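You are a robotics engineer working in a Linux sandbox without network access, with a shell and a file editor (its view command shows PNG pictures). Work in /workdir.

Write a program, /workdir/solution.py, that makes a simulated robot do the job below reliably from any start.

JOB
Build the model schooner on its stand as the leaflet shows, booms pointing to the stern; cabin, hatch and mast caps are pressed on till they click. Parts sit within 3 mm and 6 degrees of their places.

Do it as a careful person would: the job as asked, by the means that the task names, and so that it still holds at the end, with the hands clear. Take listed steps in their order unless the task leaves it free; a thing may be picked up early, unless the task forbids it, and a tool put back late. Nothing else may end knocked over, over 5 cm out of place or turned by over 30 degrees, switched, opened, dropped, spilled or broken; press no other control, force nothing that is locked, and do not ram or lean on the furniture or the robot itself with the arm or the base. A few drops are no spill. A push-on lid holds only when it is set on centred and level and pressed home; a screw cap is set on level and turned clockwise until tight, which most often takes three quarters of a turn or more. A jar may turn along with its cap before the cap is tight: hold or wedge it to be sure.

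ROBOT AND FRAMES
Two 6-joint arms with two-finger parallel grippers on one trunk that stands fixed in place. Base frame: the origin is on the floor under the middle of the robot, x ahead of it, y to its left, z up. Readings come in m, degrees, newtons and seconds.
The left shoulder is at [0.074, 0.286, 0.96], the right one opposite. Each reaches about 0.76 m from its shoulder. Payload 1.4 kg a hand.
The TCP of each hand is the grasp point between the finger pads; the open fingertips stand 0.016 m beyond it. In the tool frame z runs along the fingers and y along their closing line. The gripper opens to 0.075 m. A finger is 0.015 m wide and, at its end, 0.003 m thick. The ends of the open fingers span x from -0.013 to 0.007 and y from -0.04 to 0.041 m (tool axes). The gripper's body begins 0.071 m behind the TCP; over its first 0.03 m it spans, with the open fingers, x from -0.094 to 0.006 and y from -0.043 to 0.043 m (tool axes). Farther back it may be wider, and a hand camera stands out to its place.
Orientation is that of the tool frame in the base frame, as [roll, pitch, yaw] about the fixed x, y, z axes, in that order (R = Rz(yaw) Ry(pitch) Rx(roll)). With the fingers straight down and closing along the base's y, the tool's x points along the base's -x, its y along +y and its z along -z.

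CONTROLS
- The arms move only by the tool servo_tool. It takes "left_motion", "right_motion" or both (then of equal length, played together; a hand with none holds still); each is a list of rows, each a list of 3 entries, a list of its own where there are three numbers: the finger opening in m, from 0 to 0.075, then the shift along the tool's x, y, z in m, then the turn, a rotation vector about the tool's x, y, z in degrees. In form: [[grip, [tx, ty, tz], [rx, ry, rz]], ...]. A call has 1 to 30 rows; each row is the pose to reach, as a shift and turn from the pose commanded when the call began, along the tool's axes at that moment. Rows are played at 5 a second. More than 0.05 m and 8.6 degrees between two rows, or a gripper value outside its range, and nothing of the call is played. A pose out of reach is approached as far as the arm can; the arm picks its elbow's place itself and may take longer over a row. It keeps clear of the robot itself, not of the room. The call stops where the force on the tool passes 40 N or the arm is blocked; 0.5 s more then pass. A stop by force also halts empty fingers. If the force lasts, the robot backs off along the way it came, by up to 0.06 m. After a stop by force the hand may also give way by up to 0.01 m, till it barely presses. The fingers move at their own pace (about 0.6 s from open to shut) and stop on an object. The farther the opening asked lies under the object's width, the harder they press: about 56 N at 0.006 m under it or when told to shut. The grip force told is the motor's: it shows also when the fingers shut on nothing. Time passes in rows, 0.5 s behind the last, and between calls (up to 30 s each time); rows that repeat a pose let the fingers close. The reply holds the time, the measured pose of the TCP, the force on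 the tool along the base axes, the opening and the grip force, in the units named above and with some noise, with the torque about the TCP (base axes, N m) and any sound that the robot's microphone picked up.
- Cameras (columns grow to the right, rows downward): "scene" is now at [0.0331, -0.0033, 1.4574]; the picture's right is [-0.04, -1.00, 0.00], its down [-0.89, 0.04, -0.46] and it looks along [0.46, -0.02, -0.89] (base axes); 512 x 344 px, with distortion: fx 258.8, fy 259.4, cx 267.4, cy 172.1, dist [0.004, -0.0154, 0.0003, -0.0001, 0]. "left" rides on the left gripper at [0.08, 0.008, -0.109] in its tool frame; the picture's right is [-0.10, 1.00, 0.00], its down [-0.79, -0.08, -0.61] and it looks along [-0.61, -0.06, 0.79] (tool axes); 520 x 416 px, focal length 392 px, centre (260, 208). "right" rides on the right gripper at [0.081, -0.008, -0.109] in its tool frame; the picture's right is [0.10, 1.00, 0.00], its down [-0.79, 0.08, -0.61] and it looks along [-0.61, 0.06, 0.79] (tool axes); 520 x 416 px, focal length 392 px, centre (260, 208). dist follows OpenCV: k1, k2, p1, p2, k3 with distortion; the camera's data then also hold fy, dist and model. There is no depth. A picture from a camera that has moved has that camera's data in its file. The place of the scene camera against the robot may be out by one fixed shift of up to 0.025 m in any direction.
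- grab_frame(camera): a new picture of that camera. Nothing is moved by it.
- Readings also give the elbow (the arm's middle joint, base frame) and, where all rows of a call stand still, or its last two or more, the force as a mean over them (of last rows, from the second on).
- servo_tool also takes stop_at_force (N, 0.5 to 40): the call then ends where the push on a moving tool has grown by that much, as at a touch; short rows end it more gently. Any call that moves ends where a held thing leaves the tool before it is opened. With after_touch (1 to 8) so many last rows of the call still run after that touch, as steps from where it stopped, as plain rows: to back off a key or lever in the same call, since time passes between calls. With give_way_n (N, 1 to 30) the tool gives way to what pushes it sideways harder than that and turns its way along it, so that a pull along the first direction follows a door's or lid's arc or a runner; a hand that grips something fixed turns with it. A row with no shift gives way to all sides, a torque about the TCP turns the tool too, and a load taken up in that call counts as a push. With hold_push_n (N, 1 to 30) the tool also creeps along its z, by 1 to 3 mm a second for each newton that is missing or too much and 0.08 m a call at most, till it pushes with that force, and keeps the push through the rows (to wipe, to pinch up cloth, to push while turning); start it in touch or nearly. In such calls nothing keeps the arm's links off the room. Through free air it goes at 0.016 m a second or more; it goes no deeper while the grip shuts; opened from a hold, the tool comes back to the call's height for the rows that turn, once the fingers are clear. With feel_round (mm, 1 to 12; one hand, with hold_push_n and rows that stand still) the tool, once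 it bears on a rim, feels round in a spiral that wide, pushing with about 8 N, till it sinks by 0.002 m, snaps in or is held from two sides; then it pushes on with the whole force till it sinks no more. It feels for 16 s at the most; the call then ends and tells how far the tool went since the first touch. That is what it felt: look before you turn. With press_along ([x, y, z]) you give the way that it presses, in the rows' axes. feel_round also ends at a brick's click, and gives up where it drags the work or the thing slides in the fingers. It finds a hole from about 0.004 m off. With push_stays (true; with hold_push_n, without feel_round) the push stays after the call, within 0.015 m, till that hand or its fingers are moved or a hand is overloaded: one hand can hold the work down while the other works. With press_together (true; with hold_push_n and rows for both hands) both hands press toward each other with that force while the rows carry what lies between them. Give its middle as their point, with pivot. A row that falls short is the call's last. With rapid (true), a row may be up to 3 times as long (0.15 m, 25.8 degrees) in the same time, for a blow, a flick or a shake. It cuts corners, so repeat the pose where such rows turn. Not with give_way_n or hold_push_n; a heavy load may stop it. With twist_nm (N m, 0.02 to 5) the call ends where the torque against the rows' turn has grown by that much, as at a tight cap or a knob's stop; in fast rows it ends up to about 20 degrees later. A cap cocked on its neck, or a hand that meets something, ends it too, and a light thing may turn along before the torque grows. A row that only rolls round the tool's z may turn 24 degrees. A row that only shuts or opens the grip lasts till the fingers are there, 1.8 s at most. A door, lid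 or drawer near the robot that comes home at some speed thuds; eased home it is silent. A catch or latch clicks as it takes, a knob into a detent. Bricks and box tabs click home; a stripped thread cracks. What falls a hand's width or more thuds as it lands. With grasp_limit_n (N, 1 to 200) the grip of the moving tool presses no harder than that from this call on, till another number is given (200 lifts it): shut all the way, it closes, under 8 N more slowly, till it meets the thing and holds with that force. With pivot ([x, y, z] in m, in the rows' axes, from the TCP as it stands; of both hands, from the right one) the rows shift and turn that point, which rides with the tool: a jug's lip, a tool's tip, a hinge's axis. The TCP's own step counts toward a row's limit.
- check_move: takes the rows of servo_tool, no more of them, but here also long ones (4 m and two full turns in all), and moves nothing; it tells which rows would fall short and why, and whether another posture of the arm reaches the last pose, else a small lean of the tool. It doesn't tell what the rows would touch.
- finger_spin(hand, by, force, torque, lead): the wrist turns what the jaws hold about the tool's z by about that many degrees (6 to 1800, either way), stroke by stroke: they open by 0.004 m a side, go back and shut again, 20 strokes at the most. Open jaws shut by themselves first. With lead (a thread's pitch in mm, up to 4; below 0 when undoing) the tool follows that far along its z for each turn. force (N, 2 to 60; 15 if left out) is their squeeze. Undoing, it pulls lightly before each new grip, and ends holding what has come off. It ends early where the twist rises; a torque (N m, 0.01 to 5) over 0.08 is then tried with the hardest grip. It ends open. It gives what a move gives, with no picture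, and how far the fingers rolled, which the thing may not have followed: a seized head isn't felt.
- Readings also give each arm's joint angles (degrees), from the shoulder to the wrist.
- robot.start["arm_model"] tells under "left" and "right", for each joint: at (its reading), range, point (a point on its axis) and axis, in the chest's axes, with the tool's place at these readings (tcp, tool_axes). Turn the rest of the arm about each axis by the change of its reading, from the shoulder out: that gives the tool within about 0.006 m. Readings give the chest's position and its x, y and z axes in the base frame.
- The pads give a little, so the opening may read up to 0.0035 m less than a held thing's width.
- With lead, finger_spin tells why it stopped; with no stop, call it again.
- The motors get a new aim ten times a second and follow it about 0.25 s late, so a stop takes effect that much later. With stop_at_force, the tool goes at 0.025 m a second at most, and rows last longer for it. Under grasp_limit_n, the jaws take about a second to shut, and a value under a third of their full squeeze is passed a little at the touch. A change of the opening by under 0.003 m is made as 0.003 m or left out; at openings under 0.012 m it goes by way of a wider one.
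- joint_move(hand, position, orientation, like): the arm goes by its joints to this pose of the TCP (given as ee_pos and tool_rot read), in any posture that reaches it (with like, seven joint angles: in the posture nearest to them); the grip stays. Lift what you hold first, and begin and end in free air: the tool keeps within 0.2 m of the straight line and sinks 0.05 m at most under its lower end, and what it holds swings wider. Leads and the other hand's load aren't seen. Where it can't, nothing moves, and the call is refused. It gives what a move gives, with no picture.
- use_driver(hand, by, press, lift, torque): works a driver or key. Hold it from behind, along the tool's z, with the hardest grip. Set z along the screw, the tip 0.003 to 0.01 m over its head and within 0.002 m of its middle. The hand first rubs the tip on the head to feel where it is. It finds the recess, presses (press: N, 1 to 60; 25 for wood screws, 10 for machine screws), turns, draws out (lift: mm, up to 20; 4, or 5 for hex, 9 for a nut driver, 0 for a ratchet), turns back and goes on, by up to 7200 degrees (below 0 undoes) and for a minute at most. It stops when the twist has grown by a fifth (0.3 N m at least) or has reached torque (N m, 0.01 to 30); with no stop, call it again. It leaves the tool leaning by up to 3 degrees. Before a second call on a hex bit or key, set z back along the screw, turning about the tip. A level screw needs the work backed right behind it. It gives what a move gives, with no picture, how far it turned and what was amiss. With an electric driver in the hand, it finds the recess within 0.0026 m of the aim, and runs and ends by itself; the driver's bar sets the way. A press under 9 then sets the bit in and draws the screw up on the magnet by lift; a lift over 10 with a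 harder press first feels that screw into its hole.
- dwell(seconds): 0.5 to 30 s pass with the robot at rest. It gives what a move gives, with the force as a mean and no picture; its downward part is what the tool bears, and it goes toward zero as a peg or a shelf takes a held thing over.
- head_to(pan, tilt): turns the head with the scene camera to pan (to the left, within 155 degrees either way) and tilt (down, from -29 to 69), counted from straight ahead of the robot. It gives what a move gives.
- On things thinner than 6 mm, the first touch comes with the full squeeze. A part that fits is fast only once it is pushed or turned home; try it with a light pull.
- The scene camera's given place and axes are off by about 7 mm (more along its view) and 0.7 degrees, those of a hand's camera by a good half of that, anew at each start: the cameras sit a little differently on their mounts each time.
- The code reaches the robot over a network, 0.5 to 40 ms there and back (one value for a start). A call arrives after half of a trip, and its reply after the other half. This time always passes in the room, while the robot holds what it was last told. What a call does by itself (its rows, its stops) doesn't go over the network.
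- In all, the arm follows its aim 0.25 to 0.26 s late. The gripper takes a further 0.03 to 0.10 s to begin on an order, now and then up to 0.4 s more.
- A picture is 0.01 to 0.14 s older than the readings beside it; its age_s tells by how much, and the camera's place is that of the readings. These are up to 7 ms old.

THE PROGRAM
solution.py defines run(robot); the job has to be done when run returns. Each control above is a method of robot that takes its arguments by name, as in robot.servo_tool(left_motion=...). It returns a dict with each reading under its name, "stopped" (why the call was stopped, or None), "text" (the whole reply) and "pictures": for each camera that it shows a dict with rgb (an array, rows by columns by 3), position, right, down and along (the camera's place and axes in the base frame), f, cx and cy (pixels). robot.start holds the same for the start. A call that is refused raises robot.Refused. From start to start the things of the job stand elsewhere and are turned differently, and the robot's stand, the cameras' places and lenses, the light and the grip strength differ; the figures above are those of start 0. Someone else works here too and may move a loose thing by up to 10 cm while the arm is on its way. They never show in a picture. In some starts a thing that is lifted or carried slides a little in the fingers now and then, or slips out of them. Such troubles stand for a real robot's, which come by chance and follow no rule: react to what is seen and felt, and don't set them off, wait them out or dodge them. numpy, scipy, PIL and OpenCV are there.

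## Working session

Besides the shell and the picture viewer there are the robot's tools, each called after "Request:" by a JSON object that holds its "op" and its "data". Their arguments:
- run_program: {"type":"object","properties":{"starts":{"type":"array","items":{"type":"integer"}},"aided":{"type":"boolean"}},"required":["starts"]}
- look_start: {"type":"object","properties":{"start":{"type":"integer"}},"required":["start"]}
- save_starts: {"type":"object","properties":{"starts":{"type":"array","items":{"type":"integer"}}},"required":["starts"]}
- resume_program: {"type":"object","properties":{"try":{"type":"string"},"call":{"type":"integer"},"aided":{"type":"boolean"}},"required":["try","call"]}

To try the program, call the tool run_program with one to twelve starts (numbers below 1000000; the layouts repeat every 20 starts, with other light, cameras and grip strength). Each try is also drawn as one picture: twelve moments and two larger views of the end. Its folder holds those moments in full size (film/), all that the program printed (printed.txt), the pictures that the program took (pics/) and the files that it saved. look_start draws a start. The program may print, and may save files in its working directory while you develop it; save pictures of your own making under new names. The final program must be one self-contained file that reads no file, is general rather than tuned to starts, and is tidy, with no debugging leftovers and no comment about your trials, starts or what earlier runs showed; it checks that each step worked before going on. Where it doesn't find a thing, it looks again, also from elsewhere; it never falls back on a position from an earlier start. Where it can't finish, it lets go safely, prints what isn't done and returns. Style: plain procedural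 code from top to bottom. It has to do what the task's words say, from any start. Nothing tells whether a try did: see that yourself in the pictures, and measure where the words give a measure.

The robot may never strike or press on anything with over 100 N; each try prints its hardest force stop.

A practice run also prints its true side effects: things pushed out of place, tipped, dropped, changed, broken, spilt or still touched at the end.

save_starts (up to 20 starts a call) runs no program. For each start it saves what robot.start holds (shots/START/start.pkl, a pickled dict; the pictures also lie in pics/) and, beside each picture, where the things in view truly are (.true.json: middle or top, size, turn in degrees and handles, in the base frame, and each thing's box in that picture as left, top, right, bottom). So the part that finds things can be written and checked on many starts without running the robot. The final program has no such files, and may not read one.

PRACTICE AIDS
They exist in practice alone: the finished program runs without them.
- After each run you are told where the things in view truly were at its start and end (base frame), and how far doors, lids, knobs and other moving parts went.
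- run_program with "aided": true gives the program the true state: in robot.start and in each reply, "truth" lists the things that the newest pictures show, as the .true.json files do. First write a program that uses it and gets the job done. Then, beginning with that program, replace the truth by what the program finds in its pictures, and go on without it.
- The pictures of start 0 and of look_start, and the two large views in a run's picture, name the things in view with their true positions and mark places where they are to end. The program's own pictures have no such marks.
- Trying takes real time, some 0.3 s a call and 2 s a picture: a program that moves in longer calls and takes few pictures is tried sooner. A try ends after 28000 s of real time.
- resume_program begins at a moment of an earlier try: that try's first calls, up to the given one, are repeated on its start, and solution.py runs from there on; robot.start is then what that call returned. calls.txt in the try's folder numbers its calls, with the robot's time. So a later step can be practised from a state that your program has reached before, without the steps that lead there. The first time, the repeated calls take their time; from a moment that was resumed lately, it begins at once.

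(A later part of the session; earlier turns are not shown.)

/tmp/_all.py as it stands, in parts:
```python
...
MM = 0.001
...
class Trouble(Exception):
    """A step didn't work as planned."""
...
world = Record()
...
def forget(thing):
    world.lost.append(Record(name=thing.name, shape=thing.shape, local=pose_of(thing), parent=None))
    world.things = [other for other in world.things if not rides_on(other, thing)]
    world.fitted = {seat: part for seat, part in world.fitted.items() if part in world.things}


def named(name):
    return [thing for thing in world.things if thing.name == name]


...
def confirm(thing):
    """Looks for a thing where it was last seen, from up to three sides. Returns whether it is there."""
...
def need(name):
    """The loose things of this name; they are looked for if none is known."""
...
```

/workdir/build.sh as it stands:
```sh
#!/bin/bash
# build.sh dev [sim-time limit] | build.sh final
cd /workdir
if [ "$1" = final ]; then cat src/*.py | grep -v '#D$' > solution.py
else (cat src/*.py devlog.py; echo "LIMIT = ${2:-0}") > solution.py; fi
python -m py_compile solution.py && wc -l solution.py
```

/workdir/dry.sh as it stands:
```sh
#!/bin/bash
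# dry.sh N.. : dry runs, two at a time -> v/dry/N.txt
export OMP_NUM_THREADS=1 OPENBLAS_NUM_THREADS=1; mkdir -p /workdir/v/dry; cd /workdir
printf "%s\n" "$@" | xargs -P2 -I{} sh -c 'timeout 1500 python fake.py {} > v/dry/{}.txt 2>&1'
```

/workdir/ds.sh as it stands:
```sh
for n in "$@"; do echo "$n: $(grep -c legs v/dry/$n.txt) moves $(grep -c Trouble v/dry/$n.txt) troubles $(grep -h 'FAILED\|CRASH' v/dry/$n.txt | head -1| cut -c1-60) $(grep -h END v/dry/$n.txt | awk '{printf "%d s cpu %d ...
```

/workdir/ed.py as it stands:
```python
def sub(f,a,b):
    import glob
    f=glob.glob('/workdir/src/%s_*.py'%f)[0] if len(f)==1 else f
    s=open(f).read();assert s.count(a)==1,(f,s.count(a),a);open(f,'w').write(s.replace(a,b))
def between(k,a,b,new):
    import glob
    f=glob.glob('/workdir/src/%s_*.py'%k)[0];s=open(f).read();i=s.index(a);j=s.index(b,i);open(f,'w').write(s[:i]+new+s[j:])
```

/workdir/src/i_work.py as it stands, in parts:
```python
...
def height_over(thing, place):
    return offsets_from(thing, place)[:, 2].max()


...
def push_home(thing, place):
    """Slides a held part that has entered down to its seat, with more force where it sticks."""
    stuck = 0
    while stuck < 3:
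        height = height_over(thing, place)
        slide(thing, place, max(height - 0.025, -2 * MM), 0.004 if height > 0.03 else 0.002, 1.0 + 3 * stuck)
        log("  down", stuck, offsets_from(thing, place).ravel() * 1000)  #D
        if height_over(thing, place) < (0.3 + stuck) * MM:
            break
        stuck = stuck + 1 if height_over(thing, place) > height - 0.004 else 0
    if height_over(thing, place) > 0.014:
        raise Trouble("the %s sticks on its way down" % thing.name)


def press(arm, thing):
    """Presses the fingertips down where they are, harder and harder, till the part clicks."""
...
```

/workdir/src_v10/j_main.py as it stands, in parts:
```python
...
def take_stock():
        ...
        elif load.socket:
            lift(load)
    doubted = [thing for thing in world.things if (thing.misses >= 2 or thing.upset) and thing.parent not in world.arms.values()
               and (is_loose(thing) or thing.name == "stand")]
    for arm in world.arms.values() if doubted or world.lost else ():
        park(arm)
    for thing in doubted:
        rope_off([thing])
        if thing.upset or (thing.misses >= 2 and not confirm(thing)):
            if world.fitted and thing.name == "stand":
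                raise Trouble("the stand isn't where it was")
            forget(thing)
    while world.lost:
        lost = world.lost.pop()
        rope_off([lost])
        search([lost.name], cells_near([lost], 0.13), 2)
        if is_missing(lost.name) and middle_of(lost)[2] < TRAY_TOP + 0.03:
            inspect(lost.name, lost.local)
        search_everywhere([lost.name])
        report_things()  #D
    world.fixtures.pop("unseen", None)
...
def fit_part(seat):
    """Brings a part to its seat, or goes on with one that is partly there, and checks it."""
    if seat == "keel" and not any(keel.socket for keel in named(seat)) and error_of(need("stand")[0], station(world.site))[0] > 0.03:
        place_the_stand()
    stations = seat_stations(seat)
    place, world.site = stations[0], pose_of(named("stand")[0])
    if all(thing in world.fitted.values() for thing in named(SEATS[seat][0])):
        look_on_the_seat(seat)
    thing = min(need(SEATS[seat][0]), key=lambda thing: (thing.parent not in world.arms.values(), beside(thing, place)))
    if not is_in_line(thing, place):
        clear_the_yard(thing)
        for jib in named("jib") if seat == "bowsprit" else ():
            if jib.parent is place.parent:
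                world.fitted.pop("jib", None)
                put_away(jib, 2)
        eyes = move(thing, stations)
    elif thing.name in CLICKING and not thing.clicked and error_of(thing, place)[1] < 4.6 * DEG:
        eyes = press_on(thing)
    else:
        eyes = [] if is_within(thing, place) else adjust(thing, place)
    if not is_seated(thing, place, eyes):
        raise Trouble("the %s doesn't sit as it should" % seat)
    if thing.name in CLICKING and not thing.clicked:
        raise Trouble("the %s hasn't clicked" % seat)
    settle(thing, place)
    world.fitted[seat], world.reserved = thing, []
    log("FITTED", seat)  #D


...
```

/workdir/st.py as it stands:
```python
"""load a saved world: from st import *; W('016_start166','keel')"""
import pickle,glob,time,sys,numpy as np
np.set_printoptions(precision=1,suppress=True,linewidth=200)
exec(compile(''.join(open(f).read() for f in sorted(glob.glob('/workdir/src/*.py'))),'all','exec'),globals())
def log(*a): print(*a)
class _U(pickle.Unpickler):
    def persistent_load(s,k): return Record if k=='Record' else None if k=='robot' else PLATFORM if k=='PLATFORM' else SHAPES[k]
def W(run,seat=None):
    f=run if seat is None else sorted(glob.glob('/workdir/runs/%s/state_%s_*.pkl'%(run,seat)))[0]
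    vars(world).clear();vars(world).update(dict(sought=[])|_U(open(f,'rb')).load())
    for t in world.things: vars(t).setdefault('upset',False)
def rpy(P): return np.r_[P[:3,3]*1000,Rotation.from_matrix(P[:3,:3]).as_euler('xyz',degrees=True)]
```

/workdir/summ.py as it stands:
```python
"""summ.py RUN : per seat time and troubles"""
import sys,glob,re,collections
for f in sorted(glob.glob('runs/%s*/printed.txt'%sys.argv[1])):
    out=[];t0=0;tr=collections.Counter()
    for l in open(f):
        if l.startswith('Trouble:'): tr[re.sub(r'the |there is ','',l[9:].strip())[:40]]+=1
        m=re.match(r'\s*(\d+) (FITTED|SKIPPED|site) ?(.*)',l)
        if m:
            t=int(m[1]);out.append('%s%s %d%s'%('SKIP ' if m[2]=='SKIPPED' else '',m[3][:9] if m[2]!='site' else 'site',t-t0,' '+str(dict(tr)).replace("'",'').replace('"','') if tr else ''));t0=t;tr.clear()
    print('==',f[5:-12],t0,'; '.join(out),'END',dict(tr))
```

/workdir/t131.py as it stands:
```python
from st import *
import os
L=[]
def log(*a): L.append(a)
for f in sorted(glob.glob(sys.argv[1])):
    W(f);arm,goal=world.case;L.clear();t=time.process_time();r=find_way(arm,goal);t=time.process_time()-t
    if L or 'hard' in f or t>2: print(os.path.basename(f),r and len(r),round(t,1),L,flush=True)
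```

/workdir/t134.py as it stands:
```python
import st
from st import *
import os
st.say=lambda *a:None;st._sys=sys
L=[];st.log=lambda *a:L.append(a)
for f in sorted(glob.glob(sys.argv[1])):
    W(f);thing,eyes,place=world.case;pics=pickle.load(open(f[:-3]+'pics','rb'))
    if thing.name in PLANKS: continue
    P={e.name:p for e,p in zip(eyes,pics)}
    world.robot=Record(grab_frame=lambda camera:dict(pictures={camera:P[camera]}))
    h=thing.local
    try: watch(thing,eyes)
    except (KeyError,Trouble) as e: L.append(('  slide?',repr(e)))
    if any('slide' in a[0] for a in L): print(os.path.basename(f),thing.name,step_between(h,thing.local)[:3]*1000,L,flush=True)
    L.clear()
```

```bash
cd /workdir && export OMP_NUM_THREADS=1 OPENBLAS_NUM_THREADS=1 && python - <<'E'
from ed import *
sub('j','''        if thing.upset or (thing.misses >= 2 and not confirm(thing)):
            if world.fitted and thing.name == "stand":
                raise Trouble("the stand isn't where it was")
            forget(thing)
''','''        gone = thing.upset or (thing.misses >= 2 and not confirm(thing))
        if gone and not (thing.name == "stand" and world.fitted):
            forget(thing)
''')
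sub('j','''    if seat == "keel" and not any(keel.socket''','''    if need("stand")[0].misses >= 2:
        raise Trouble("the stand isn't where it was")
    if seat == "keel" and not any(keel.socket''')
sub('i','''        raise Trouble("the %s sticks on its way down" % thing.name)
''','''        raise Trouble("the %s sticks on its way down" % thing.name)
    if height_over(thing, place) < -4 * MM and not thing.clicked:
        raise Trouble("the %s hasn't met its seat" % thing.name)
''')
E
python lint.py; python t134.py 'v/watch/281*.pkl' | cut -c1-330; ls v/ways | grep hard; ps aux | grep harvest | head -3
```

```text
unused top []
dups []
unused local plan_route {'cost'}
longest 140
281_0923_103_hard.pkl
283_1047_103_hard.pkl
291_0501_76_hard.pkl
296_0608_69_hard.pkl
agent    15853  0.0  0.0   4320  2644 ?        S    18:16   0:00 grep harvest
```

```bash
cd /workdir && export OMP_NUM_THREADS=1 OPENBLAS_NUM_THREADS=1 && python - <<'E'
from ed import *
sub('j','''    if need("stand")[0].misses >= 2:''','''    if world.fitted and named("stand")[0].misses >= 2:''')
E
sed -i 's/^def log(\*a): L.append(a)/import st;st.log=lambda *a:L.append(a)/' t131.py; time python t131.py 'v/ways/2[89]*' | cut -c1-200; ls v/ways | wc -l;  python t134.py 'v/watch/2[89][13]*.pkl' | cut -c1-330
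```

```text
281_0355_59.pkl 3 0.4 [('  near way', 0.013, 0.1, 23)]
281_0367_60.pkl 2 0.2 [('  near way', 0.013, 0.1, 0)]
281_0769_90.pkl 4 0.3 [('  near way', 0.013, 0.1, 5)]
281_0923_103_hard.pkl 4 1.0 [('  hard way', 0.013, 0.03, 46)]
281_0930_104.pkl 3 0.8 [('  near way', 0.013, 0.1, 33)]
281_0984_108.pkl 4 0.7 [('  near way', 0.013, 0.1, 25)]
281_1328_130.pkl 6 0.8 [('  near way', 0.013, 0.1, 29)]
281_1851_184.pkl 4 0.4 [('  near way', 0.013, 0.1, 4)]
281_1936_190.pkl 5 0.4 [('  near way', 0.013, 0.1, 7)]
281_2320_224.pkl 4 0.6 [('  near way', 0.013, 0.1, 14)]
283_0385_52.pkl 3 0.3 [('  near way', 0.013, 0.1, 3)]
283_0730_81.pkl 3 0.5 [('  near way', 0.013, 0.1, 186)]
283_1047_103_hard.pkl 4 1.7 [('  hard way', 0.013, 0.03, 153)]
287_0320_44.pkl 2 0.2 [('  near way', 0.013, 0.1, 0)]
287_0379_49.pkl 3 0.4 [('  near way', 0.013, 0.1, 20)]
287_0892_89.pkl 4 0.5 [('  near way', 0.013, 0.1, 14)]
287_1004_99.pkl 2 0.3 [('  near way', 0.013, 0.1, 0)]
291_0501_76_hard.pkl 3 0.6 [('  hard way', 0.013, 0.03, 1)]
296_0608_69_hard.pkl 3 1.0 [('  hard way', 0.013, 0.03, 32)]
613
real	1m29.416s
user	1m28.979s
sys	0m0.219s
```

```bash
cd /workdir && export OMP_NUM_THREADS=1 OPENBLAS_NUM_THREADS=1 && python lint.py; ./build.sh dev 0; cp solution.py dry_solution.py; time FAST=1 ./dry.sh 2 7 13 9 >/dev/null 2>&1; ./ds.sh 2 7 13 9 | cut -c1-250
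```

```text
unused top []
dups []
unused local plan_route {'cost'}
longest 140
3226 solution.py
2: 22 moves 1 troubles  833 s cpu 69 fitted 19
7: 24 moves 1 troubles  904 s cpu 85 fitted 19
13: 28 moves 3 troubles  1011 s cpu 67 fitted 19
9: 30 moves 3 troubles  1107 s cpu 104 fitted 19
real	3m13.224s
user	5m17.197s
sys	0m6.976s
```

```bash
cd /workdir && rm -rf src_v11 && cp -r src src_v11 && ./build.sh dev 4800
```

```text
3226 solution.py
```

Request:
{"op": "run_program", "data": {"starts": [300,302,305,307,308,309,310,312,313,314,318]}}

```text
start 300: the program ran to its end; ended at 2366 s after 1239 calls; force stops 0; side effects: none; picture: runs/026_start300/film.png
truly, at the start (base frame, m): model stand middle [0.482, -0.066, 0.794], turned -91.0 degrees; black keel middle [0.247, -0.13, 0.746], turned -78.0 degrees; red hull plank middle [0.345, 0.01, 0.746], turned -89.0 degrees; white hull plank middle [0.637, 0.304, 0.746], turned -163.0 degrees; yellow hull plank middle [0.419, 0.242, 0.746], turned -84.0 degrees; blue hull plank middle [0.307, 0.347, 0.746], turned -88.0 degrees; model deck middle [0.214, 0.223, 0.745], turned -86.0 degrees; model helm middle [0.562, -0.001, 0.747], turned -89.0 degrees; model cask middle [0.434, -0.204, 0.753], turned 142.0 degrees; model cask middle [0.28, -0.099, 0.753], turned -119.0 degrees; model bowsprit middle [0.332, -0.491, 0.745], turned 22.0 degrees; jib sail middle [0.555, -0.411, 0.815], turned -84.0 degrees; model mast middle [0.54, -0.276, 0.817], turned -84.0 degrees; model mast middle [0.546, -0.331, 0.817], turned -84.0 degrees; large gaff sail middle [0.456, -0.308, 0.817], turned -85.0 degrees; small gaff sail middle [0.49, -0.414, 0.813], turned -84.0 degrees
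truly, at the end (base frame, m): model stand middle [0.424, -0.046, 0.794], turned -98.0 degrees; black keel middle [0.424, -0.041, 0.774], turned -98.0 degrees; red hull plank middle [0.424, -0.045, 0.786], turned -98.0 degrees; white hull plank middle [0.424, -0.048, 0.798], turned -98.0 degrees; yellow hull plank middle [0.423, -0.05, 0.81], turned -98.0 degrees; blue hull plank middle [0.423, -0.051, 0.822], turned -98.0 degrees; model deck middle [0.423, -0.052, 0.833], turned -98.0 degrees; model helm middle [0.44, 0.064, 0.845], turned -98.0 degrees; model cask middle [0.402, -0.116, 0.842], turned 148.0 degrees; model cask middle [0.426, -0.118, 0.842], turned 133.0 degrees; model bowsprit middle [0.405, -0.184, 0.838], turned -97.0 degrees; jib sail middle [0.408, -0.152, 0.889], turned -98.0 degrees; model mast middle [0.427, -0.011, 0.892], turned -113.0 degrees; model mast middle [0.417, -0.087, 0.891], turned -117.0 degrees; large gaff sail middle [0.433, 0.032, 0.916], turned -98.0 degrees; small gaff sail middle [0.42, -0.059, 0.913], turned -96.0 degrees
 n7
2334   #395 check cap 0.69/0.97/43 s2 mast unseen n12
2334   seat cap [ 0.1  0.1  0.2 -0.2  0.2 -0. ]
2334 FITTED fore cap
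2340   #396 ship deck 0.82/1.04/131 s1 n21
2346   #397 ship deck 0.83/1.02/102 s6 n13
2352   #398 check bowspr 0.74/1.08/128 s2 deck 0.61/0.77/77 s3 n15
2357   #399 check bowspr 0.76/1.07/120 s1 deck 0.76/0.87/56 s2 n15 bad red pl
2357   seat bowsprit [ 0.4  0.2  0.1 -0.3 -1.4  1. ]
The schooner is built.
END clock 2365.9 pics 399 calls 1240 real 5340 cpu 434 fitted 19
................................................................................................................................................................................................................................................................................................................................................................................................................................................................................................................................................................................................................................................................................................................................................................................................................................................................................................................................................................................................................................................................................................................................................................................................................................................................................................................................................................................................................................................................................................................................................................................................................................................................................................................................................................................................................................................................................................................................................................................................................................................................................

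start 302: the program ran to its end; ended at 2138 s after 1109 calls; force stops 0; side effects: none; picture: runs/026_start302/film.png
truly, at the start (base frame, m): model stand middle [0.55, -0.032, 0.794], turned -76.0 degrees; black keel middle [0.318, -0.044, 0.746], turned -93.0 degrees; red hull plank middle [0.391, -0.06, 0.746], turned 78.0 degrees; white hull plank middle [0.743, 0.316, 0.746], turned -23.0 degrees; yellow hull plank middle [0.557, 0.314, 0.746], turned -94.0 degrees; blue hull plank middle [0.451, 0.319, 0.746], turned -93.0 degrees; model deck middle [0.335, 0.34, 0.745], turned -93.0 degrees; model helm middle [0.607, -0.261, 0.747], turned -97.0 degrees; model cask middle [0.454, 0.001, 0.753], turned -50.0 degrees; model cask middle [0.493, -0.475, 0.753], turned -162.0 degrees; model bowsprit middle [0.478, -0.212, 0.746], turned -50.0 degrees; jib sail middle [0.555, -0.416, 0.815], turned -94.0 degrees; model mast middle [0.564, -0.281, 0.817], turned -94.0 degrees; model mast middle [0.561, -0.336, 0.817], turned -94.0 degrees; large gaff sail middle [0.53, -0.324, 0.817], turned -95.0 degrees; small gaff sail middle [0.491, -0.408, 0.813], turned -94.0 degrees
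truly, at the end (base frame, m): model stand middle [0.475, 0.047, 0.794], turned -81.0 degrees; black keel middle [0.474, 0.052, 0.774], turned -81.0 degrees; red hull plank middle [0.474, 0.048, 0.786], turned -81.0 degrees; white hull plank middle [0.475, 0.045, 0.798], turned -81.0 degrees; yellow hull plank middle [0.476, 0.043, 0.81], turned -80.0 degrees; blue hull plank middle [0.476, 0.041, 0.822], turned -81.0 degrees; model deck middle [0.476, 0.041, 0.833], turned -80.0 degrees; model helm middle [0.456, 0.156, 0.844], turned -82.0 degrees; model cask middle [0.499, -0.021, 0.842], turned -7.0 degrees; model cask middle [0.475, -0.025, 0.842], turned 128.0 degrees; model bowsprit middle [0.498, -0.091, 0.838], turned -81.0 degrees; jib sail middle [0.492, -0.059, 0.889], turned -84.0 degrees; model mast middle [0.469, 0.082, 0.892], turned -5.0 degrees; model mast middle [0.483, 0.007, 0.892], turned -34.0 degrees; large gaff sail middle [0.463, 0.126, 0.916], turned -82.0 degrees; small gaff sail middle [0.478, 0.036, 0.913], turned -80.0 degrees
p deck 0.77/1.09/145 s2 n21 bad tray
2120   slipped mast None 0.88 0.95 [ 0.  -0.1 -0.   0.6  0.2  0.1]
2120   slipped mast None 0.87 0.98 [ 0.   0.  -0.   0.1  0.   0. ]
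2120   #369 ship deck 0.75/1.05/126 s2 n20 bad white 
2124   #370 check bowspr 0.66/0.95/115 s3 deck 0.72/0.99/78 s1 n14
2133   #371 check bowspr 0.80/1.12/118 s3 deck 0.62/0.84/23 s1 n7
2133   seat bowsprit [ 0.2  0.2  0.4  0.2 -2.  -0. ]
The schooner is built.
END clock 2137.8 pics 371 calls 1110 real 5218 cpu 386 fitted 19
................................................................................................................................................................................................................................................................................................................................................................................................................................................................................................................................................................................................................................................................................................................................................................................................................................................................................................................................................................................................................................................................................................................................................................................................................................................................................................................................................................................................................................................................................................................................................................................................................................................................................................................................................................................................................................................................................................................................................................................................................................................................................

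start 305: the program ran to its end; ended at 3979 s after 1948 calls; force stops 0; side effects: none; picture: runs/026_start305/film.png
truly, at the start (base frame, m): model stand middle [0.558, -0.005, 0.794], turned 131.0 degrees; black keel middle [0.302, 0.045, 0.746], turned 84.0 degrees; red hull plank middle [0.386, 0.027, 0.746], turned -96.0 degrees; white hull plank middle [0.649, 0.315, 0.746], turned -72.0 degrees; yellow hull plank middle [0.517, 0.28, 0.746], turned -90.0 degrees; blue hull plank middle [0.431, 0.284, 0.746], turned -93.0 degrees; model deck middle [0.341, 0.313, 0.745], turned -90.0 degrees; model helm middle [0.596, -0.176, 0.747], turned 23.0 degrees; model cask middle [0.558, -0.163, 0.753], turned 170.0 degrees; model cask middle [0.664, -0.299, 0.753], turned -86.0 degrees; model bowsprit middle [0.418, -0.192, 0.746], turned 137.0 degrees; jib sail middle [0.547, -0.435, 0.815], turned -93.0 degrees; model mast middle [0.554, -0.3, 0.817], turned -93.0 degrees; small gaff sail middle [0.483, -0.429, 0.813], turned -93.0 degrees; model cabin middle [0.31, -0.408, 0.773], turned -48.0 degrees; cargo hatch middle [0.369, -0.438, 0.77], turned 159.0 degrees
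truly, at the end (base frame, m): model stand middle [0.483, -0.005, 0.794], turned -92.0 degrees; black keel middle [0.482, 0.0, 0.774], turned -91.0 degrees; red hull plank middle [0.483, -0.004, 0.786], turned -91.0 degrees; white hull plank middle [0.483, -0.007, 0.798], turned -91.0 degrees; yellow hull plank middle [0.483, -0.009, 0.81], turned -91.0 degrees; blue hull plank middle [0.483, -0.011, 0.822], turned -91.0 degrees; model deck middle [0.483, -0.011, 0.833], turned -91.0 degrees; model helm middle [0.485, 0.106, 0.844], turned -91.0 degrees; model cask middle [0.493, -0.077, 0.842], turned 175.0 degrees; model cask middle [0.47, -0.076, 0.842], turned -67.0 degrees; model bowsprit middle [0.48, -0.145, 0.838], turned -90.0 degrees; jib sail middle [0.481, -0.113, 0.889], turned -90.0 degrees; model mast middle [0.484, 0.029, 0.892], turned -46.0 degrees; model mast middle [0.482, -0.047, 0.892], turned -46.0 degrees; large gaff sail middle [0.485, 0.073, 0.916], turned -92.0 degrees; small gaff sail middle [0.482, -0.019, 0.913], turned -90.0 degrees
at cap [ 0.1 -0.1  0.4 -0.1 -0.   0. ]
3938 FITTED fore cap
3946   #765 ship deck 0.72/1.01/144 s2 n20
3953   #766 ship deck 0.57/0.86/63 s1 n16
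3964   slipped bowsprit None 0.94 1.01 [ 0.   0.   0.3 -1.4 -0.2  0. ]
3964   #767 check bowspr 0.68/1.01/133 s2 deck 0.56/0.80/24 s0 n8
3974   #768 check bowspr 0.72/1.04/130 s2 deck 0.66/0.91/71 s2 n15 bad keel
3974   seat bowsprit [-0.  -0.1  0.3 -0.1 -0.7  0.6]
The schooner is built.
END clock 3978.6 pics 768 calls 1949 real 7396 cpu 680 fitted 19
................................................................................................................................................................................................................................................................................................................................................................................................................................................................................................................................................................................................................................................................................................................................................................................................................................................................................................................................................................................................................................................................................................................................................................................................................................................................................................................................................................................................................................................................................................................................................................................................................................................................................................................................................................................................................................................................................................................................................................................................................................................................................

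start 307: the program ran to its end; ended at 2649 s after 1357 calls; force stops 0; side effects: none; picture: runs/026_start307/film.png
truly, at the start (base frame, m): model stand middle [0.504, 0.087, 0.794], turned -29.0 degrees; black keel middle [0.388, -0.088, 0.746], turned 153.0 degrees; red hull plank middle [0.217, -0.111, 0.746], turned 93.0 degrees; white hull plank middle [0.665, 0.353, 0.746], turned 140.0 degrees; yellow hull plank middle [0.397, 0.322, 0.746], turned -88.0 degrees; blue hull plank middle [0.324, 0.334, 0.746], turned -88.0 degrees; model deck middle [0.223, 0.269, 0.745], turned -101.0 degrees; model helm middle [0.49, -0.025, 0.747], turned -62.0 degrees; model cask middle [0.594, -0.3, 0.753], turned -3.0 degrees; model cask middle [0.45, -0.121, 0.765], turned -76.0 degrees; model bowsprit middle [0.278, 0.088, 0.746], turned 93.0 degrees; jib sail middle [0.49, -0.387, 0.815], turned -88.0 degrees; model mast middle [0.485, -0.252, 0.817], turned -88.0 degrees; model mast middle [0.487, -0.307, 0.817], turned -88.0 degrees; large gaff sail middle [0.31, -0.276, 0.817], turned -87.0 degrees; small gaff sail middle [0.425, -0.386, 0.813], turned -88.0 degrees
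truly, at the end (base frame, m): model stand middle [0.418, 0.09, 0.794], turned -117.0 degrees; black keel middle [0.42, 0.095, 0.774], turned -117.0 degrees; red hull plank middle [0.418, 0.091, 0.786], turned -117.0 degrees; white hull plank middle [0.417, 0.089, 0.798], turned -117.0 degrees; yellow hull plank middle [0.416, 0.087, 0.81], turned -117.0 degrees; blue hull plank middle [0.416, 0.085, 0.822], turned -117.0 degrees; model deck middle [0.416, 0.085, 0.833], turned -117.0 degrees; model helm middle [0.468, 0.189, 0.845], turned -117.0 degrees; model cask middle [0.376, 0.032, 0.842], turned 31.0 degrees; model cask middle [0.397, 0.021, 0.842], turned 61.0 degrees; model bowsprit middle [0.356, -0.034, 0.838], turned -116.0 degrees; jib sail middle [0.37, -0.006, 0.889], turned -117.0 degrees; model mast middle [0.433, 0.122, 0.892], turned -42.0 degrees; model mast middle [0.399, 0.051, 0.891], turned -28.0 degrees; large gaff sail middle [0.451, 0.162, 0.916], turned -115.0 degrees; small gaff sail middle [0.412, 0.076, 0.914], turned -119.0 degrees
heck cap 0.63/0.92/45 s4 mast unseen n11
2615   seat cap [-0.1 -0.1  0.3 -0.1  0.   0. ]
2615 FITTED fore cap
2624   #471 ship deck 0.76/1.01/137 s1 n19 bad keel
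2632   #472 ship deck 0.51/0.78/83 s2 n17 bad blue p
2636   #473 check bowspr 0.70/1.01/131 s1 deck 0.49/0.74/40 s1 n14 bad keel
2642   #474 check bowspr 0.69/1.05/130 s2 deck 0.59/0.83/60 s1 n11
2642   seat bowsprit [ 0.   0.3  0.2 -0.5 -0.5  0. ]
The schooner is built.
END clock 2648.6 pics 474 calls 1358 real 5901 cpu 431 fitted 19
................................................................................................................................................................................................................................................................................................................................................................................................................................................................................................................................................................................................................................................................................................................................................................................................................................................................................................................................................................................................................................................................................................................................................................................................................................................................................................................................................................................................................................................................................................................................................................................................................................................................................................................................................................................................................................................................................................................................................................................................................................................................................

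start 308: the program ran to its end; ended at 3266 s after 1743 calls; force stops 0; side effects: none; picture: runs/026_start308/film.png
truly, at the start (base frame, m): model stand middle [0.518, 0.027, 0.794], turned -107.0 degrees; black keel middle [0.231, 0.131, 0.746], turned 99.0 degrees; red hull plank middle [0.341, 0.044, 0.746], turned 67.0 degrees; white hull plank middle [0.566, 0.298, 0.746], turned -86.0 degrees; yellow hull plank middle [0.462, 0.346, 0.746], turned 91.0 degrees; blue hull plank middle [0.327, 0.444, 0.746], turned -88.0 degrees; model deck middle [0.238, 0.499, 0.745], turned -87.0 degrees; model helm middle [0.313, -0.027, 0.759], turned 26.0 degrees; model cask middle [0.447, -0.343, 0.753], turned -130.0 degrees; model cask middle [0.536, -0.196, 0.753], turned 47.0 degrees; model bowsprit middle [0.358, -0.002, 0.753], turned -177.0 degrees; jib sail middle [0.502, -0.263, 0.815], turned -89.0 degrees; model mast middle [0.5, -0.128, 0.817], turned -89.0 degrees; model mast middle [0.501, -0.183, 0.817], turned -89.0 degrees; large gaff sail middle [0.436, -0.156, 0.817], turned -89.0 degrees; small gaff sail middle [0.437, -0.261, 0.813], turned -89.0 degrees
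truly, at the end (base frame, m): model stand middle [0.515, 0.076, 0.794], turned -67.0 degrees; black keel middle [0.513, 0.081, 0.774], turned -66.0 degrees; red hull plank middle [0.515, 0.077, 0.786], turned -66.0 degrees; white hull plank middle [0.516, 0.075, 0.798], turned -66.0 degrees; yellow hull plank middle [0.516, 0.073, 0.81], turned -66.0 degrees; blue hull plank middle [0.517, 0.072, 0.822], turned -66.0 degrees; model deck middle [0.517, 0.071, 0.833], turned -66.0 degrees; model helm middle [0.47, 0.178, 0.844], turned -66.0 degrees; model cask middle [0.533, 0.007, 0.842], turned -48.0 degrees; model cask middle [0.555, 0.016, 0.842], turned 80.0 degrees; model bowsprit middle [0.571, -0.051, 0.838], turned -66.0 degrees; jib sail middle [0.558, -0.022, 0.889], turned -67.0 degrees; model mast middle [0.5, 0.108, 0.892], turned -78.0 degrees; model mast middle [0.532, 0.038, 0.892], turned -120.0 degrees; large gaff sail middle [0.481, 0.148, 0.916], turned -66.0 degrees; small gaff sail middle [0.521, 0.064, 0.913], turned -68.0 degrees
 FITTED large gaff
3240   #577 ship deck 0.81/1.08/129 s2 n17 bad white 
3250   #578 ship deck 0.79/1.01/58 s0 n18 bad keel
3255   slipped small gaff None 0.77 0.85 [-0.  -0.  -0.  -0.1  0.3 -3.1]
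3255   #579 check bowspr 0.58/0.90/131 s0 deck 0.70/0.83/57 s1 n14 bad keel
3260   #580 check bowspr 0.67/1.00/109 s1 deck 0.73/0.96/59 s1 n16 bad blue p white 
3260   seat bowsprit [-0.1  0.   0.4  0.2 -0.9  0.3]
The schooner is built.
END clock 3265.6 pics 580 calls 1744 real 7352 cpu 562 fitted 19
................................................................................................................................................................................................................................................................................................................................................................................................................................................................................................................................................................................................................................................................................................................................................................................................................................................................................................................................................................................................................................................................................................................................................................................................................................................................................................................................................................................................................................................................................................................................................................................................................................................................................................................................................................................................................................................................................................................................................................................................................................................................................

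start 309: the program ran to its end; ended at 3159 s after 1602 calls; force stops 0; side effects: none; picture: runs/026_start309/film.png
truly, at the start (base frame, m): model stand middle [0.503, -0.097, 0.794], turned -59.0 degrees; black keel middle [0.291, -0.062, 0.746], turned -98.0 degrees; red hull plank middle [0.427, 0.1, 0.746], turned 10.0 degrees; white hull plank middle [0.596, 0.435, 0.746], turned 114.0 degrees; yellow hull plank middle [0.449, 0.304, 0.746], turned -84.0 degrees; blue hull plank middle [0.356, 0.334, 0.746], turned -88.0 degrees; model deck middle [0.256, 0.325, 0.745], turned -90.0 degrees; model cask middle [0.476, -0.449, 0.753], turned -164.0 degrees; model bowsprit middle [0.365, -0.115, 0.746], turned 103.0 degrees; jib sail middle [0.588, -0.383, 0.815], turned -84.0 degrees; model mast middle [0.574, -0.248, 0.817], turned -84.0 degrees; model mast middle [0.579, -0.302, 0.817], turned -84.0 degrees; large gaff sail middle [0.48, -0.298, 0.817], turned -86.0 degrees; small gaff sail middle [0.523, -0.386, 0.813], turned -84.0 degrees; model cabin middle [0.273, -0.237, 0.759], turned 170.0 degrees; cargo hatch middle [0.284, -0.43, 0.746], turned -177.0 degrees
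truly, at the end (base frame, m): model stand middle [0.457, 0.02, 0.794], turned -92.0 degrees; black keel middle [0.457, 0.025, 0.774], turned -92.0 degrees; red hull plank middle [0.457, 0.021, 0.786], turned -92.0 degrees; white hull plank middle [0.458, 0.018, 0.798], turned -92.0 degrees; yellow hull plank middle [0.457, 0.016, 0.81], turned -92.0 degrees; blue hull plank middle [0.457, 0.014, 0.822], turned -92.0 degrees; model deck middle [0.457, 0.014, 0.833], turned -92.0 degrees; model helm middle [0.462, 0.131, 0.844], turned -92.0 degrees; model cask middle [0.442, -0.051, 0.842], turned -137.0 degrees; model cask middle [0.466, -0.052, 0.842], turned 50.0 degrees; model bowsprit middle [0.452, -0.119, 0.838], turned -92.0 degrees; jib sail middle [0.452, -0.087, 0.889], turned -94.0 degrees; model mast middle [0.459, 0.055, 0.892], turned -44.0 degrees; model mast middle [0.455, -0.021, 0.892], turned -167.0 degrees; large gaff sail middle [0.46, 0.099, 0.916], turned -92.0 degrees; small gaff sail middle [0.455, 0.008, 0.913], turned -92.0 degrees
7/196 s3 mast 0.85/1.10/28 s3 n18
3131   seat large gaff [ 0.2  0.1  0.2 -0.   0.1  0. ]
3131 FITTED large gaff
3134   #525 ship deck 0.79/1.07/140 s2 n20
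3143   #526 ship deck 0.76/0.97/65 s1 n18 bad white 
3147   #527 check bowspr 0.76/1.10/131 s1 deck 0.62/0.81/66 s4 n14 bad red pl keel
3153   #528 check bowspr 0.73/1.07/104 s1 deck 0.64/0.79/28 s1 n11
3153   seat bowsprit [-0.3  0.1  0.4 -0.1 -0.6  0. ]
The schooner is built.
END clock 3159.1 pics 528 calls 1603 real 6601 cpu 546 fitted 19
................................................................................................................................................................................................................................................................................................................................................................................................................................................................................................................................................................................................................................................................................................................................................................................................................................................................................................................................................................................................................................................................................................................................................................................................................................................................................................................................................................................................................................................................................................................................................................................................................................................................................................................................................................................................................................................................................................................................................................................................................................................................................

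start 310: the program ran to its end; ended at 1983 s after 1035 calls; force stops 0; side effects: none; picture: runs/026_start310/film.png
truly, at the start (base frame, m): model stand middle [0.562, -0.021, 0.794], turned -134.0 degrees; black keel middle [0.331, -0.076, 0.746], turned -175.0 degrees; red hull plank middle [0.544, -0.182, 0.746], turned 179.0 degrees; white hull plank middle [0.62, 0.297, 0.746], turned 100.0 degrees; yellow hull plank middle [0.505, 0.268, 0.746], turned -96.0 degrees; blue hull plank middle [0.408, 0.297, 0.746], turned -98.0 degrees; model deck middle [0.303, 0.279, 0.745], turned -100.0 degrees; model helm middle [0.412, -0.087, 0.747], turned -146.0 degrees; model cask middle [0.345, -0.281, 0.753], turned -174.0 degrees; model bowsprit middle [0.546, -0.218, 0.745], turned -4.0 degrees; jib sail middle [0.514, -0.468, 0.815], turned -94.0 degrees; model mast middle [0.523, -0.333, 0.817], turned -94.0 degrees; large gaff sail middle [0.48, -0.349, 0.817], turned -93.0 degrees; small gaff sail middle [0.449, -0.461, 0.813], turned -94.0 degrees; model cabin middle [0.275, -0.355, 0.773], turned 101.0 degrees; cargo hatch middle [0.358, -0.471, 0.77], turned 126.0 degrees
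truly, at the end (base frame, m): model stand middle [0.473, 0.024, 0.794], turned -66.0 degrees; black keel middle [0.471, 0.029, 0.774], turned -66.0 degrees; red hull plank middle [0.473, 0.024, 0.786], turned -66.0 degrees; white hull plank middle [0.474, 0.022, 0.798], turned -66.0 degrees; yellow hull plank middle [0.475, 0.021, 0.81], turned -65.0 degrees; blue hull plank middle [0.475, 0.019, 0.822], turned -66.0 degrees; model deck middle [0.475, 0.019, 0.833], turned -66.0 degrees; model helm middle [0.428, 0.125, 0.844], turned -66.0 degrees; model cask middle [0.513, -0.037, 0.842], turned 113.0 degrees; model cask middle [0.491, -0.046, 0.842], turned 120.0 degrees; model bowsprit middle [0.531, -0.103, 0.838], turned -63.0 degrees; jib sail middle [0.516, -0.075, 0.889], turned -68.0 degrees; model mast middle [0.459, 0.056, 0.892], turned 9.0 degrees; model mast middle [0.49, -0.014, 0.892], turned -51.0 degrees; large gaff sail middle [0.441, 0.096, 0.916], turned -65.0 degrees; small gaff sail middle [0.48, 0.013, 0.913], turned -68.0 degrees
 large gaff [ 0.1  0.2  0.2 -0.1 -0.1  0.5]
1955 FITTED large gaff
1959   #353 ship deck 0.72/0.98/158 s2 n18
1968   slipped large gaff None 0.81 0.88 [-0.   0.1 -0.1 -0.4 -0.6  0.4]
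1968   #354 ship deck 0.80/1.06/93 s0 n18
1971   #355 check bowspr 0.66/1.01/130 s0 deck 0.70/0.85/78 s1 n13
1979   #356 check bowspr 0.72/1.06/113 s4 deck 0.52/0.69/17 s0 n4
1979   seat bowsprit [ 0.1 -0.1  0.2  0.5 -1.3  2.5]
The schooner is built.
END clock 1983.0 pics 356 calls 1036 real 4592 cpu 337 fitted 19
................................................................................................................................................................................................................................................................................................................................................................................................................................................................................................................................................................................................................................................................................................................................................................................................................................................................................................................................................................................................................................................................................................................................................................................................................................................................................................................................................................................................................................................................................................................................................................................................................................................................................................................................................................................................................................................................................................................................................................................................................................................................................

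start 312: the program ran to its end; ended at 4802 s after 2303 calls; force stops 1, the hardest at 40 N; side effects: ms wheel on the floor; picture: runs/026_start312/film.png
truly, at the start (base frame, m): model stand middle [0.574, 0.119, 0.794], turned -47.0 degrees; black keel middle [0.291, 0.109, 0.746], turned -87.0 degrees; red hull plank middle [0.369, -0.006, 0.746], turned -87.0 degrees; yellow hull plank middle [0.499, 0.414, 0.746], turned 88.0 degrees; blue hull plank middle [0.413, 0.316, 0.746], turned -89.0 degrees; model deck middle [0.321, 0.426, 0.745], turned 87.0 degrees; model helm middle [0.49, -0.131, 0.747], turned -42.0 degrees; model cask middle [0.484, -0.489, 0.753], turned 70.0 degrees; model cask middle [0.377, -0.087, 0.765], turned 30.0 degrees; model bowsprit middle [0.461, -0.048, 0.746], turned 139.0 degrees; jib sail middle [0.579, -0.393, 0.815], turned -89.0 degrees; model mast middle [0.578, -0.257, 0.817], turned -89.0 degrees; model mast middle [0.579, -0.312, 0.817], turned -89.0 degrees; large gaff sail middle [0.537, -0.286, 0.817], turned -100.0 degrees; small gaff sail middle [0.515, -0.39, 0.813], turned -89.0 degrees; model cabin middle [0.33, -0.208, 0.757], turned -7.0 degrees
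truly, at the end (base frame, m): model stand middle [0.472, 0.09, 0.794], turned -107.0 degrees; black keel middle [0.474, 0.095, 0.774], turned -107.0 degrees; red hull plank middle [0.473, 0.091, 0.786], turned -107.0 degrees; white hull plank middle [0.472, 0.087, 0.798], turned -107.0 degrees; yellow hull plank middle [0.471, 0.086, 0.81], turned -107.0 degrees; blue hull plank middle [0.471, 0.084, 0.822], turned -107.0 degrees; model deck middle [0.471, 0.084, 0.833], turned -107.0 degrees; model bowsprit middle [0.343, -0.14, 0.746], turned -67.0 degrees; jib sail middle [0.579, -0.393, 0.815], turned -89.0 degrees; model mast middle [0.578, -0.257, 0.817], turned -89.0 degrees; model mast middle [0.579, -0.312, 0.817], turned -89.0 degrees; large gaff sail middle [0.537, -0.286, 0.817], turned -100.0 degrees; small gaff sail middle [0.515, -0.39, 0.813], turned -89.0 degrees; model cabin middle [0.492, 0.153, 0.848], turned -107.0 degrees; cargo hatch middle [0.471, 0.084, 0.845], turned 73.0 degrees
94/116 s1 n19 bad cask white 
4736   seat helm [0. 0. 0. 0. 0. 0.]
4740   #963 survey n7
4742   #964 survey n8
4744   #965 survey n9
4748   #966 survey n6
4750   #967 survey n0
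4752   #968 survey n0
4755   #969 survey n0
4758   #970 survey n5
4763   #971 survey n7
4766   #972 survey n5
4769   #973 survey n9
4772   #974 survey n6
4780   #975 survey n10
4783   #976 survey n3 bad tray
4790   #977 survey n0
4798   #978 survey n1
LIMIT
END clock 4802.3 pics 978 calls 2304 real 7198 cpu 662 fitted 8
................................................................................................................................................................................................................................................................................................................................................................................................................................................................................................................................................................................................................................................................................................................................................................................................................................................................................................................................................................................................................................................................................................................................................................................................................................................................................................................................................................................................................................................................................................................................................................................................................................................................................................................................................................................................................................................................................................................................................................................................................................................................................

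start 313: the program ran to its end; ended at 2700 s after 1463 calls; force stops 0; side effects: none; picture: runs/026_start313/film.png
truly, at the start (base frame, m): model stand middle [0.502, -0.138, 0.794], turned -86.0 degrees; black keel middle [0.343, -0.077, 0.746], turned -72.0 degrees; red hull plank middle [0.543, 0.06, 0.746], turned -168.0 degrees; yellow hull plank middle [0.53, 0.279, 0.746], turned 95.0 degrees; blue hull plank middle [0.426, 0.322, 0.746], turned -91.0 degrees; model deck middle [0.325, 0.293, 0.745], turned -90.0 degrees; model helm middle [0.743, -0.242, 0.747], turned 170.0 degrees; model cask middle [0.425, -0.061, 0.753], turned -153.0 degrees; model cask middle [0.367, -0.09, 0.753], turned -83.0 degrees; model bowsprit middle [0.645, -0.135, 0.746], turned 67.0 degrees; jib sail middle [0.641, -0.412, 0.815], turned -85.0 degrees; model mast middle [0.63, -0.277, 0.817], turned -85.0 degrees; model mast middle [0.634, -0.332, 0.817], turned -85.0 degrees; large gaff sail middle [0.519, -0.33, 0.817], turned -98.0 degrees; model cabin middle [0.402, -0.284, 0.773], turned 129.0 degrees; cargo hatch middle [0.481, -0.421, 0.77], turned -105.0 degrees
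truly, at the end (base frame, m): model stand middle [0.466, 0.006, 0.794], turned -94.0 degrees; black keel middle [0.467, 0.011, 0.774], turned -94.0 degrees; white hull plank middle [0.466, 0.004, 0.798], turned -94.0 degrees; yellow hull plank middle [0.466, 0.002, 0.81], turned -94.0 degrees; blue hull plank middle [0.466, 0.0, 0.822], turned -94.0 degrees; model deck middle [0.466, 0.0, 0.833], turned -94.0 degrees; model helm middle [0.473, 0.117, 0.844], turned -92.0 degrees; model cask middle [0.451, -0.065, 0.842], turned -128.0 degrees; model cask middle [0.475, -0.066, 0.842], turned -121.0 degrees; model bowsprit middle [0.459, -0.134, 0.838], turned -90.0 degrees; jib sail middle [0.46, -0.101, 0.889], turned -94.0 degrees; model mast middle [0.469, 0.041, 0.892], turned -77.0 degrees; model mast middle [0.467, -0.035, 0.892], turned -108.0 degrees; large gaff sail middle [0.47, 0.085, 0.916], turned -90.0 degrees; small gaff sail middle [0.468, -0.006, 0.913], turned -90.0 degrees; model cabin middle [0.471, 0.071, 0.848], turned -94.0 degrees
 [ 0.2 -0.   0.3 -0.2 -0.   2.8]
2674 FITTED large gaff
2678   #452 ship deck 0.74/1.03/154 s3 n17
2687   slipped mast None 0.92 0.99 [ 0.   0.1  0.  -1.3  0.4 -0.1]
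2687   #453 ship deck 0.74/0.99/83 s1 n19
2690   #454 check bowspr 0.54/0.87/112 s1 deck 0.69/0.93/74 s1 n15 bad red pl keel
2695   #455 check bowspr 0.72/1.06/127 s2 deck 0.63/0.81/63 s2 n11
2695   seat bowsprit [ 0.5  0.1  0.2 -0.2 -1.5  3.6]
The schooner is built.
END clock 2700.2 pics 455 calls 1464 real 6180 cpu 432 fitted 19
................................................................................................................................................................................................................................................................................................................................................................................................................................................................................................................................................................................................................................................................................................................................................................................................................................................................................................................................................................................................................................................................................................................................................................................................................................................................................................................................................................................................................................................................................................................................................................................................................................................................................................................................................................................................................................................................................................................................................................................................................................................................................

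start 314: the program ran to its end; ended at 1901 s after 1000 calls; force stops 0; side effects: none; picture: runs/026_start314/film.png
truly, at the start (base frame, m): model stand middle [0.54, 0.117, 0.794], turned 25.0 degrees; black keel middle [0.238, -0.056, 0.746], turned 79.0 degrees; red hull plank middle [0.335, -0.006, 0.746], turned -93.0 degrees; white hull plank middle [0.614, 0.344, 0.746], turned -68.0 degrees; yellow hull plank middle [0.443, 0.397, 0.746], turned -92.0 degrees; blue hull plank middle [0.35, 0.322, 0.746], turned -93.0 degrees; model deck middle [0.265, 0.327, 0.745], turned -96.0 degrees; model helm middle [0.307, -0.161, 0.747], turned 28.0 degrees; model cask middle [0.272, -0.422, 0.747], turned 148.0 degrees; model cask middle [0.615, -0.125, 0.753], turned -165.0 degrees; model bowsprit middle [0.566, -0.083, 0.746], turned 96.0 degrees; jib sail middle [0.491, -0.362, 0.815], turned -93.0 degrees; model mast middle [0.498, -0.226, 0.817], turned -93.0 degrees; model mast middle [0.495, -0.281, 0.817], turned -93.0 degrees; large gaff sail middle [0.45, -0.25, 0.817], turned -72.0 degrees; small gaff sail middle [0.427, -0.355, 0.813], turned -93.0 degrees
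truly, at the end (base frame, m): model stand middle [0.421, 0.039, 0.794], turned -97.0 degrees; red hull plank middle [0.421, 0.04, 0.786], turned -97.0 degrees; white hull plank middle [0.421, 0.037, 0.798], turned -97.0 degrees; yellow hull plank middle [0.421, 0.035, 0.81], turned -97.0 degrees; blue hull plank middle [0.421, 0.034, 0.822], turned -97.0 degrees; model deck middle [0.42, 0.033, 0.833], turned -97.0 degrees; model helm middle [0.434, 0.149, 0.844], turned -95.0 degrees; model cask middle [0.401, -0.03, 0.842], turned -17.0 degrees; model cask middle [0.425, -0.033, 0.842], turned -149.0 degrees; model bowsprit middle [0.405, -0.1, 0.838], turned -95.0 degrees; jib sail middle [0.408, -0.067, 0.889], turned -97.0 degrees; model mast middle [0.425, 0.073, 0.892], turned -82.0 degrees; model mast middle [0.416, -0.003, 0.891], turned -63.0 degrees; large gaff sail middle [0.43, 0.117, 0.917], turned -98.0 degrees; small gaff sail middle [0.419, 0.024, 0.913], turned -97.0 degrees; model cabin middle [0.429, 0.104, 0.848], turned -98.0 degrees
D large gaff
1870   #349 ship deck 0.75/1.03/144 s1 n16
1879   slipped large gaff None 0.78 0.85 [ 0.1 -0.1  0.   0.5  0.6 -0.3]
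1879   #350 ship deck 0.77/1.06/120 s2 n20 bad white  keel
1882   #351 check bowspr 0.71/0.99/130 s2 deck 0.72/0.93/40 s0 n14 bad white  blue p
1893   #352 check bowspr 0.50/0.82/129 s1 deck 0.57/0.84/47 s2 n10 bad yellow white 
1893   seat bowsprit [ 0.4  0.1  0.5 -0.2 -1.6  2. ]
The schooner is built.
END clock 1901.3 pics 352 calls 1001 real 4635 cpu 353 fitted 19
................................................................................................................................................................................................................................................................................................................................................................................................................................................................................................................................................................................................................................................................................................................................................................................................................................................................................................................................................................................................................................................................................................................................................................................................................................................................................................................................................................................................................................................................................................................................................................................................................................................................................................................................................................................................................................................................................................................................................................................................................................................................................

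start 318: the program ran to its end; ended at 2274 s after 1171 calls; force stops 0; side effects: none; picture: runs/026_start318/film.png
truly, at the start (base frame, m): model stand middle [0.54, 0.002, 0.794], turned 80.0 degrees; black keel middle [0.38, -0.153, 0.746], turned -174.0 degrees; red hull plank middle [0.443, 0.014, 0.746], turned -91.0 degrees; white hull plank middle [0.699, 0.238, 0.746], turned -125.0 degrees; yellow hull plank middle [0.538, 0.261, 0.746], turned -96.0 degrees; blue hull plank middle [0.438, 0.311, 0.746], turned -99.0 degrees; model deck middle [0.314, 0.258, 0.745], turned -93.0 degrees; model helm middle [0.548, -0.266, 0.747], turned 13.0 degrees; model cask middle [0.321, -0.201, 0.753], turned -13.0 degrees; model cask middle [0.63, -0.29, 0.753], turned -139.0 degrees; model bowsprit middle [0.326, -0.496, 0.749], turned -164.0 degrees; jib sail middle [0.539, -0.449, 0.815], turned -94.0 degrees; model mast middle [0.549, -0.313, 0.817], turned -94.0 degrees; model mast middle [0.545, -0.368, 0.817], turned -94.0 degrees; large gaff sail middle [0.467, -0.332, 0.817], turned -129.0 degrees; small gaff sail middle [0.475, -0.44, 0.813], turned -94.0 degrees
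truly, at the end (base frame, m): model stand middle [0.427, 0.024, 0.794], turned -97.0 degrees; black keel middle [0.428, 0.029, 0.774], turned -97.0 degrees; red hull plank middle [0.428, 0.025, 0.786], turned -97.0 degrees; white hull plank middle [0.427, 0.022, 0.798], turned -96.0 degrees; yellow hull plank middle [0.427, 0.02, 0.81], turned -96.0 degrees; blue hull plank middle [0.427, 0.018, 0.822], turned -97.0 degrees; model deck middle [0.427, 0.018, 0.833], turned -97.0 degrees; model helm middle [0.441, 0.134, 0.844], turned -97.0 degrees; model cask middle [0.431, -0.049, 0.842], turned -155.0 degrees; model cask middle [0.408, -0.046, 0.842], turned -142.0 degrees; model bowsprit middle [0.412, -0.115, 0.838], turned -94.0 degrees; jib sail middle [0.415, -0.083, 0.889], turned -97.0 degrees; model mast middle [0.431, 0.059, 0.892], turned -52.0 degrees; model mast middle [0.423, -0.02, 0.891], turned -86.0 degrees; large gaff sail middle [0.435, 0.103, 0.916], turned -95.0 degrees; small gaff sail middle [0.426, 0.007, 0.914], turned -97.0 degrees
eat small gaff [-0.1  0.2  0.2 -0.4 -0.2  1. ]
2239 FITTED small gaff
2239   near way 0.013 0.1 2
2249   #371 ship deck 0.81/1.10/142 s1 n21 bad white 
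2258   #372 ship deck 0.72/0.96/101 s1 n20 bad white 
2262   #373 check bowspr 0.74/1.04/131 s0 deck 0.61/0.70/70 s1 n12
2268   #374 check bowspr 0.76/1.07/114 s1 deck 0.79/0.95/47 s1 n13 bad white  red pl
2268   seat bowsprit [ 0.   0.1  0.5 -0.5 -2.6  2.6]
The schooner is built.
END clock 2273.8 pics 374 calls 1172 real 5251 cpu 414 fitted 19
................................................................................................................................................................................................................................................................................................................................................................................................................................................................................................................................................................................................................................................................................................................................................................................................................................................................................................................................................................................................................................................................................................................................................................................................................................................................................................................................................................................................................................................................................................................................................................................................................................................................................................................................................................................................................................................................................................................................................................................................................................................................................
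```

```bash
cd /workdir && python summ.py 026 | cut -c1-220 | head -70; grep -n -E "FITTED hatch|Trouble|thud" runs/026_start312/printed.txt | head -20
```

```text
== 026_start300 2334 site 382; keel 165; red plank 57; white pla 110; yellow pl 64; blue plan 108 {blue plank doesnt lie as it seemed to: 1}; deck 114 {no way to move deck: 1}; cabin 218 {no way to move cabin: 1}; hatch 
== 026_start302 2111 site 261; keel 147; red plank 66; white pla 65; yellow pl 57; blue plan 63; deck 56; cabin 80; hatch 83; helm 301 {no way to move helm: 1, helm hasnt got to its place: 1}; bowsprit 79; port cask 60; 
== 026_start305 3938 site 480; keel 119; red plank 65; white pla 127 {no way to move white plank: 2}; yellow pl 63; blue plan 68; deck 57; cabin 66; hatch 68; helm 2019 {fingers missed helm: 2, helm hasnt got to its plac
== 026_start307 2615 site 287; keel 181; red plank 77; white pla 77; yellow pl 62; blue plan 54; deck 55; cabin 74; hatch 823 {no way to move hatch: 2, hatch doesnt sit as it should: 1, hatch cant be found: 2, hatch hasn
== 026_start308 3236 site 307; keel 157; red plank 261 {bowsprit doesnt lie as it seemed to: 2}; white pla 63; yellow pl 76; blue plan 87; deck 116; cabin 63; hatch 68; helm 50; bowsprit 122; port cask 271 {no way to mov
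== 026_start309 3131 site 437; keel 207 {keel sticks on its way down: 1}; red plank 80; white pla 101 {no way to move white plank: 1}; yellow pl 64; blue plan 61; deck 76; cabin 101; hatch 206; helm 681 {no way to move h
== 026_start310 1955 site 277; keel 145 {out of right arms reach: 1}; red plank 70; white pla 218 {white plank isnt where it was: 1, no way to move white plank: 1}; yellow pl 63; blue plan 58; deck 57; cabin 63; hatch 70
== 026_start312 1563 site 259; site 58 {right arm was stopped: stopped in row 1 : 1}; keel 103; red plank 282; white pla 504 {no way to move white plank: 4}; yellow pl 68; blue plan 62; deck 76; cabin 79; hatch 72 END {"
== 026_start313 2674 site 271; keel 283; red plank 88; white pla 183 {no way to move white plank: 2}; yellow pl 63; blue plan 72; deck 147; cabin 87; hatch 81; helm 166 {helm has slipped out of fingers: 1}; bowsprit 96; 
== 026_start314 1866 site 297; keel 227 {keel isnt where it was: 1}; red plank 53; white pla 60; yellow pl 65; blue plan 68; deck 64; cabin 64; hatch 77; helm 144; bowsprit 98; port cask 52; starboard 69; main mast 57; f
== 026_start318 2239 site 339; keel 214; red plank 65; white pla 130 {no way to move white plank: 1}; yellow pl 70; blue plan 84; deck 56; cabin 76; hatch 83; helm 109; bowsprit 195 {no way to move bowsprit: 2}; port cas
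67:Trouble: the right arm was stopped: stopped in row 1 (right hand): the force on the tool passed its limit at 40 N (the readings are from after the stop); the commanded pose is now the measured one
81: 367   heard thud, thud, thud, thud
223:Trouble: there is no way to move the white plank
229:Trouble: there is no way to move the white plank
257:Trouble: there is no way to move the white plank
284:Trouble: there is no way to move the white plank
498:1563 FITTED hatch
531:Trouble: the helm can't be found
567:Trouble: the helm can't be found
600:Trouble: the helm can't be found
634:Trouble: the helm can't be found
670:Trouble: the helm can't be found
704:Trouble: the helm can't be found
737:Trouble: the helm can't be found
774:Trouble: the helm can't be found
812:Trouble: the helm can't be found
847:Trouble: the helm can't be found
881:Trouble: the helm can't be found
914:Trouble: the helm can't be found
951:Trouble: the helm can't be found
```

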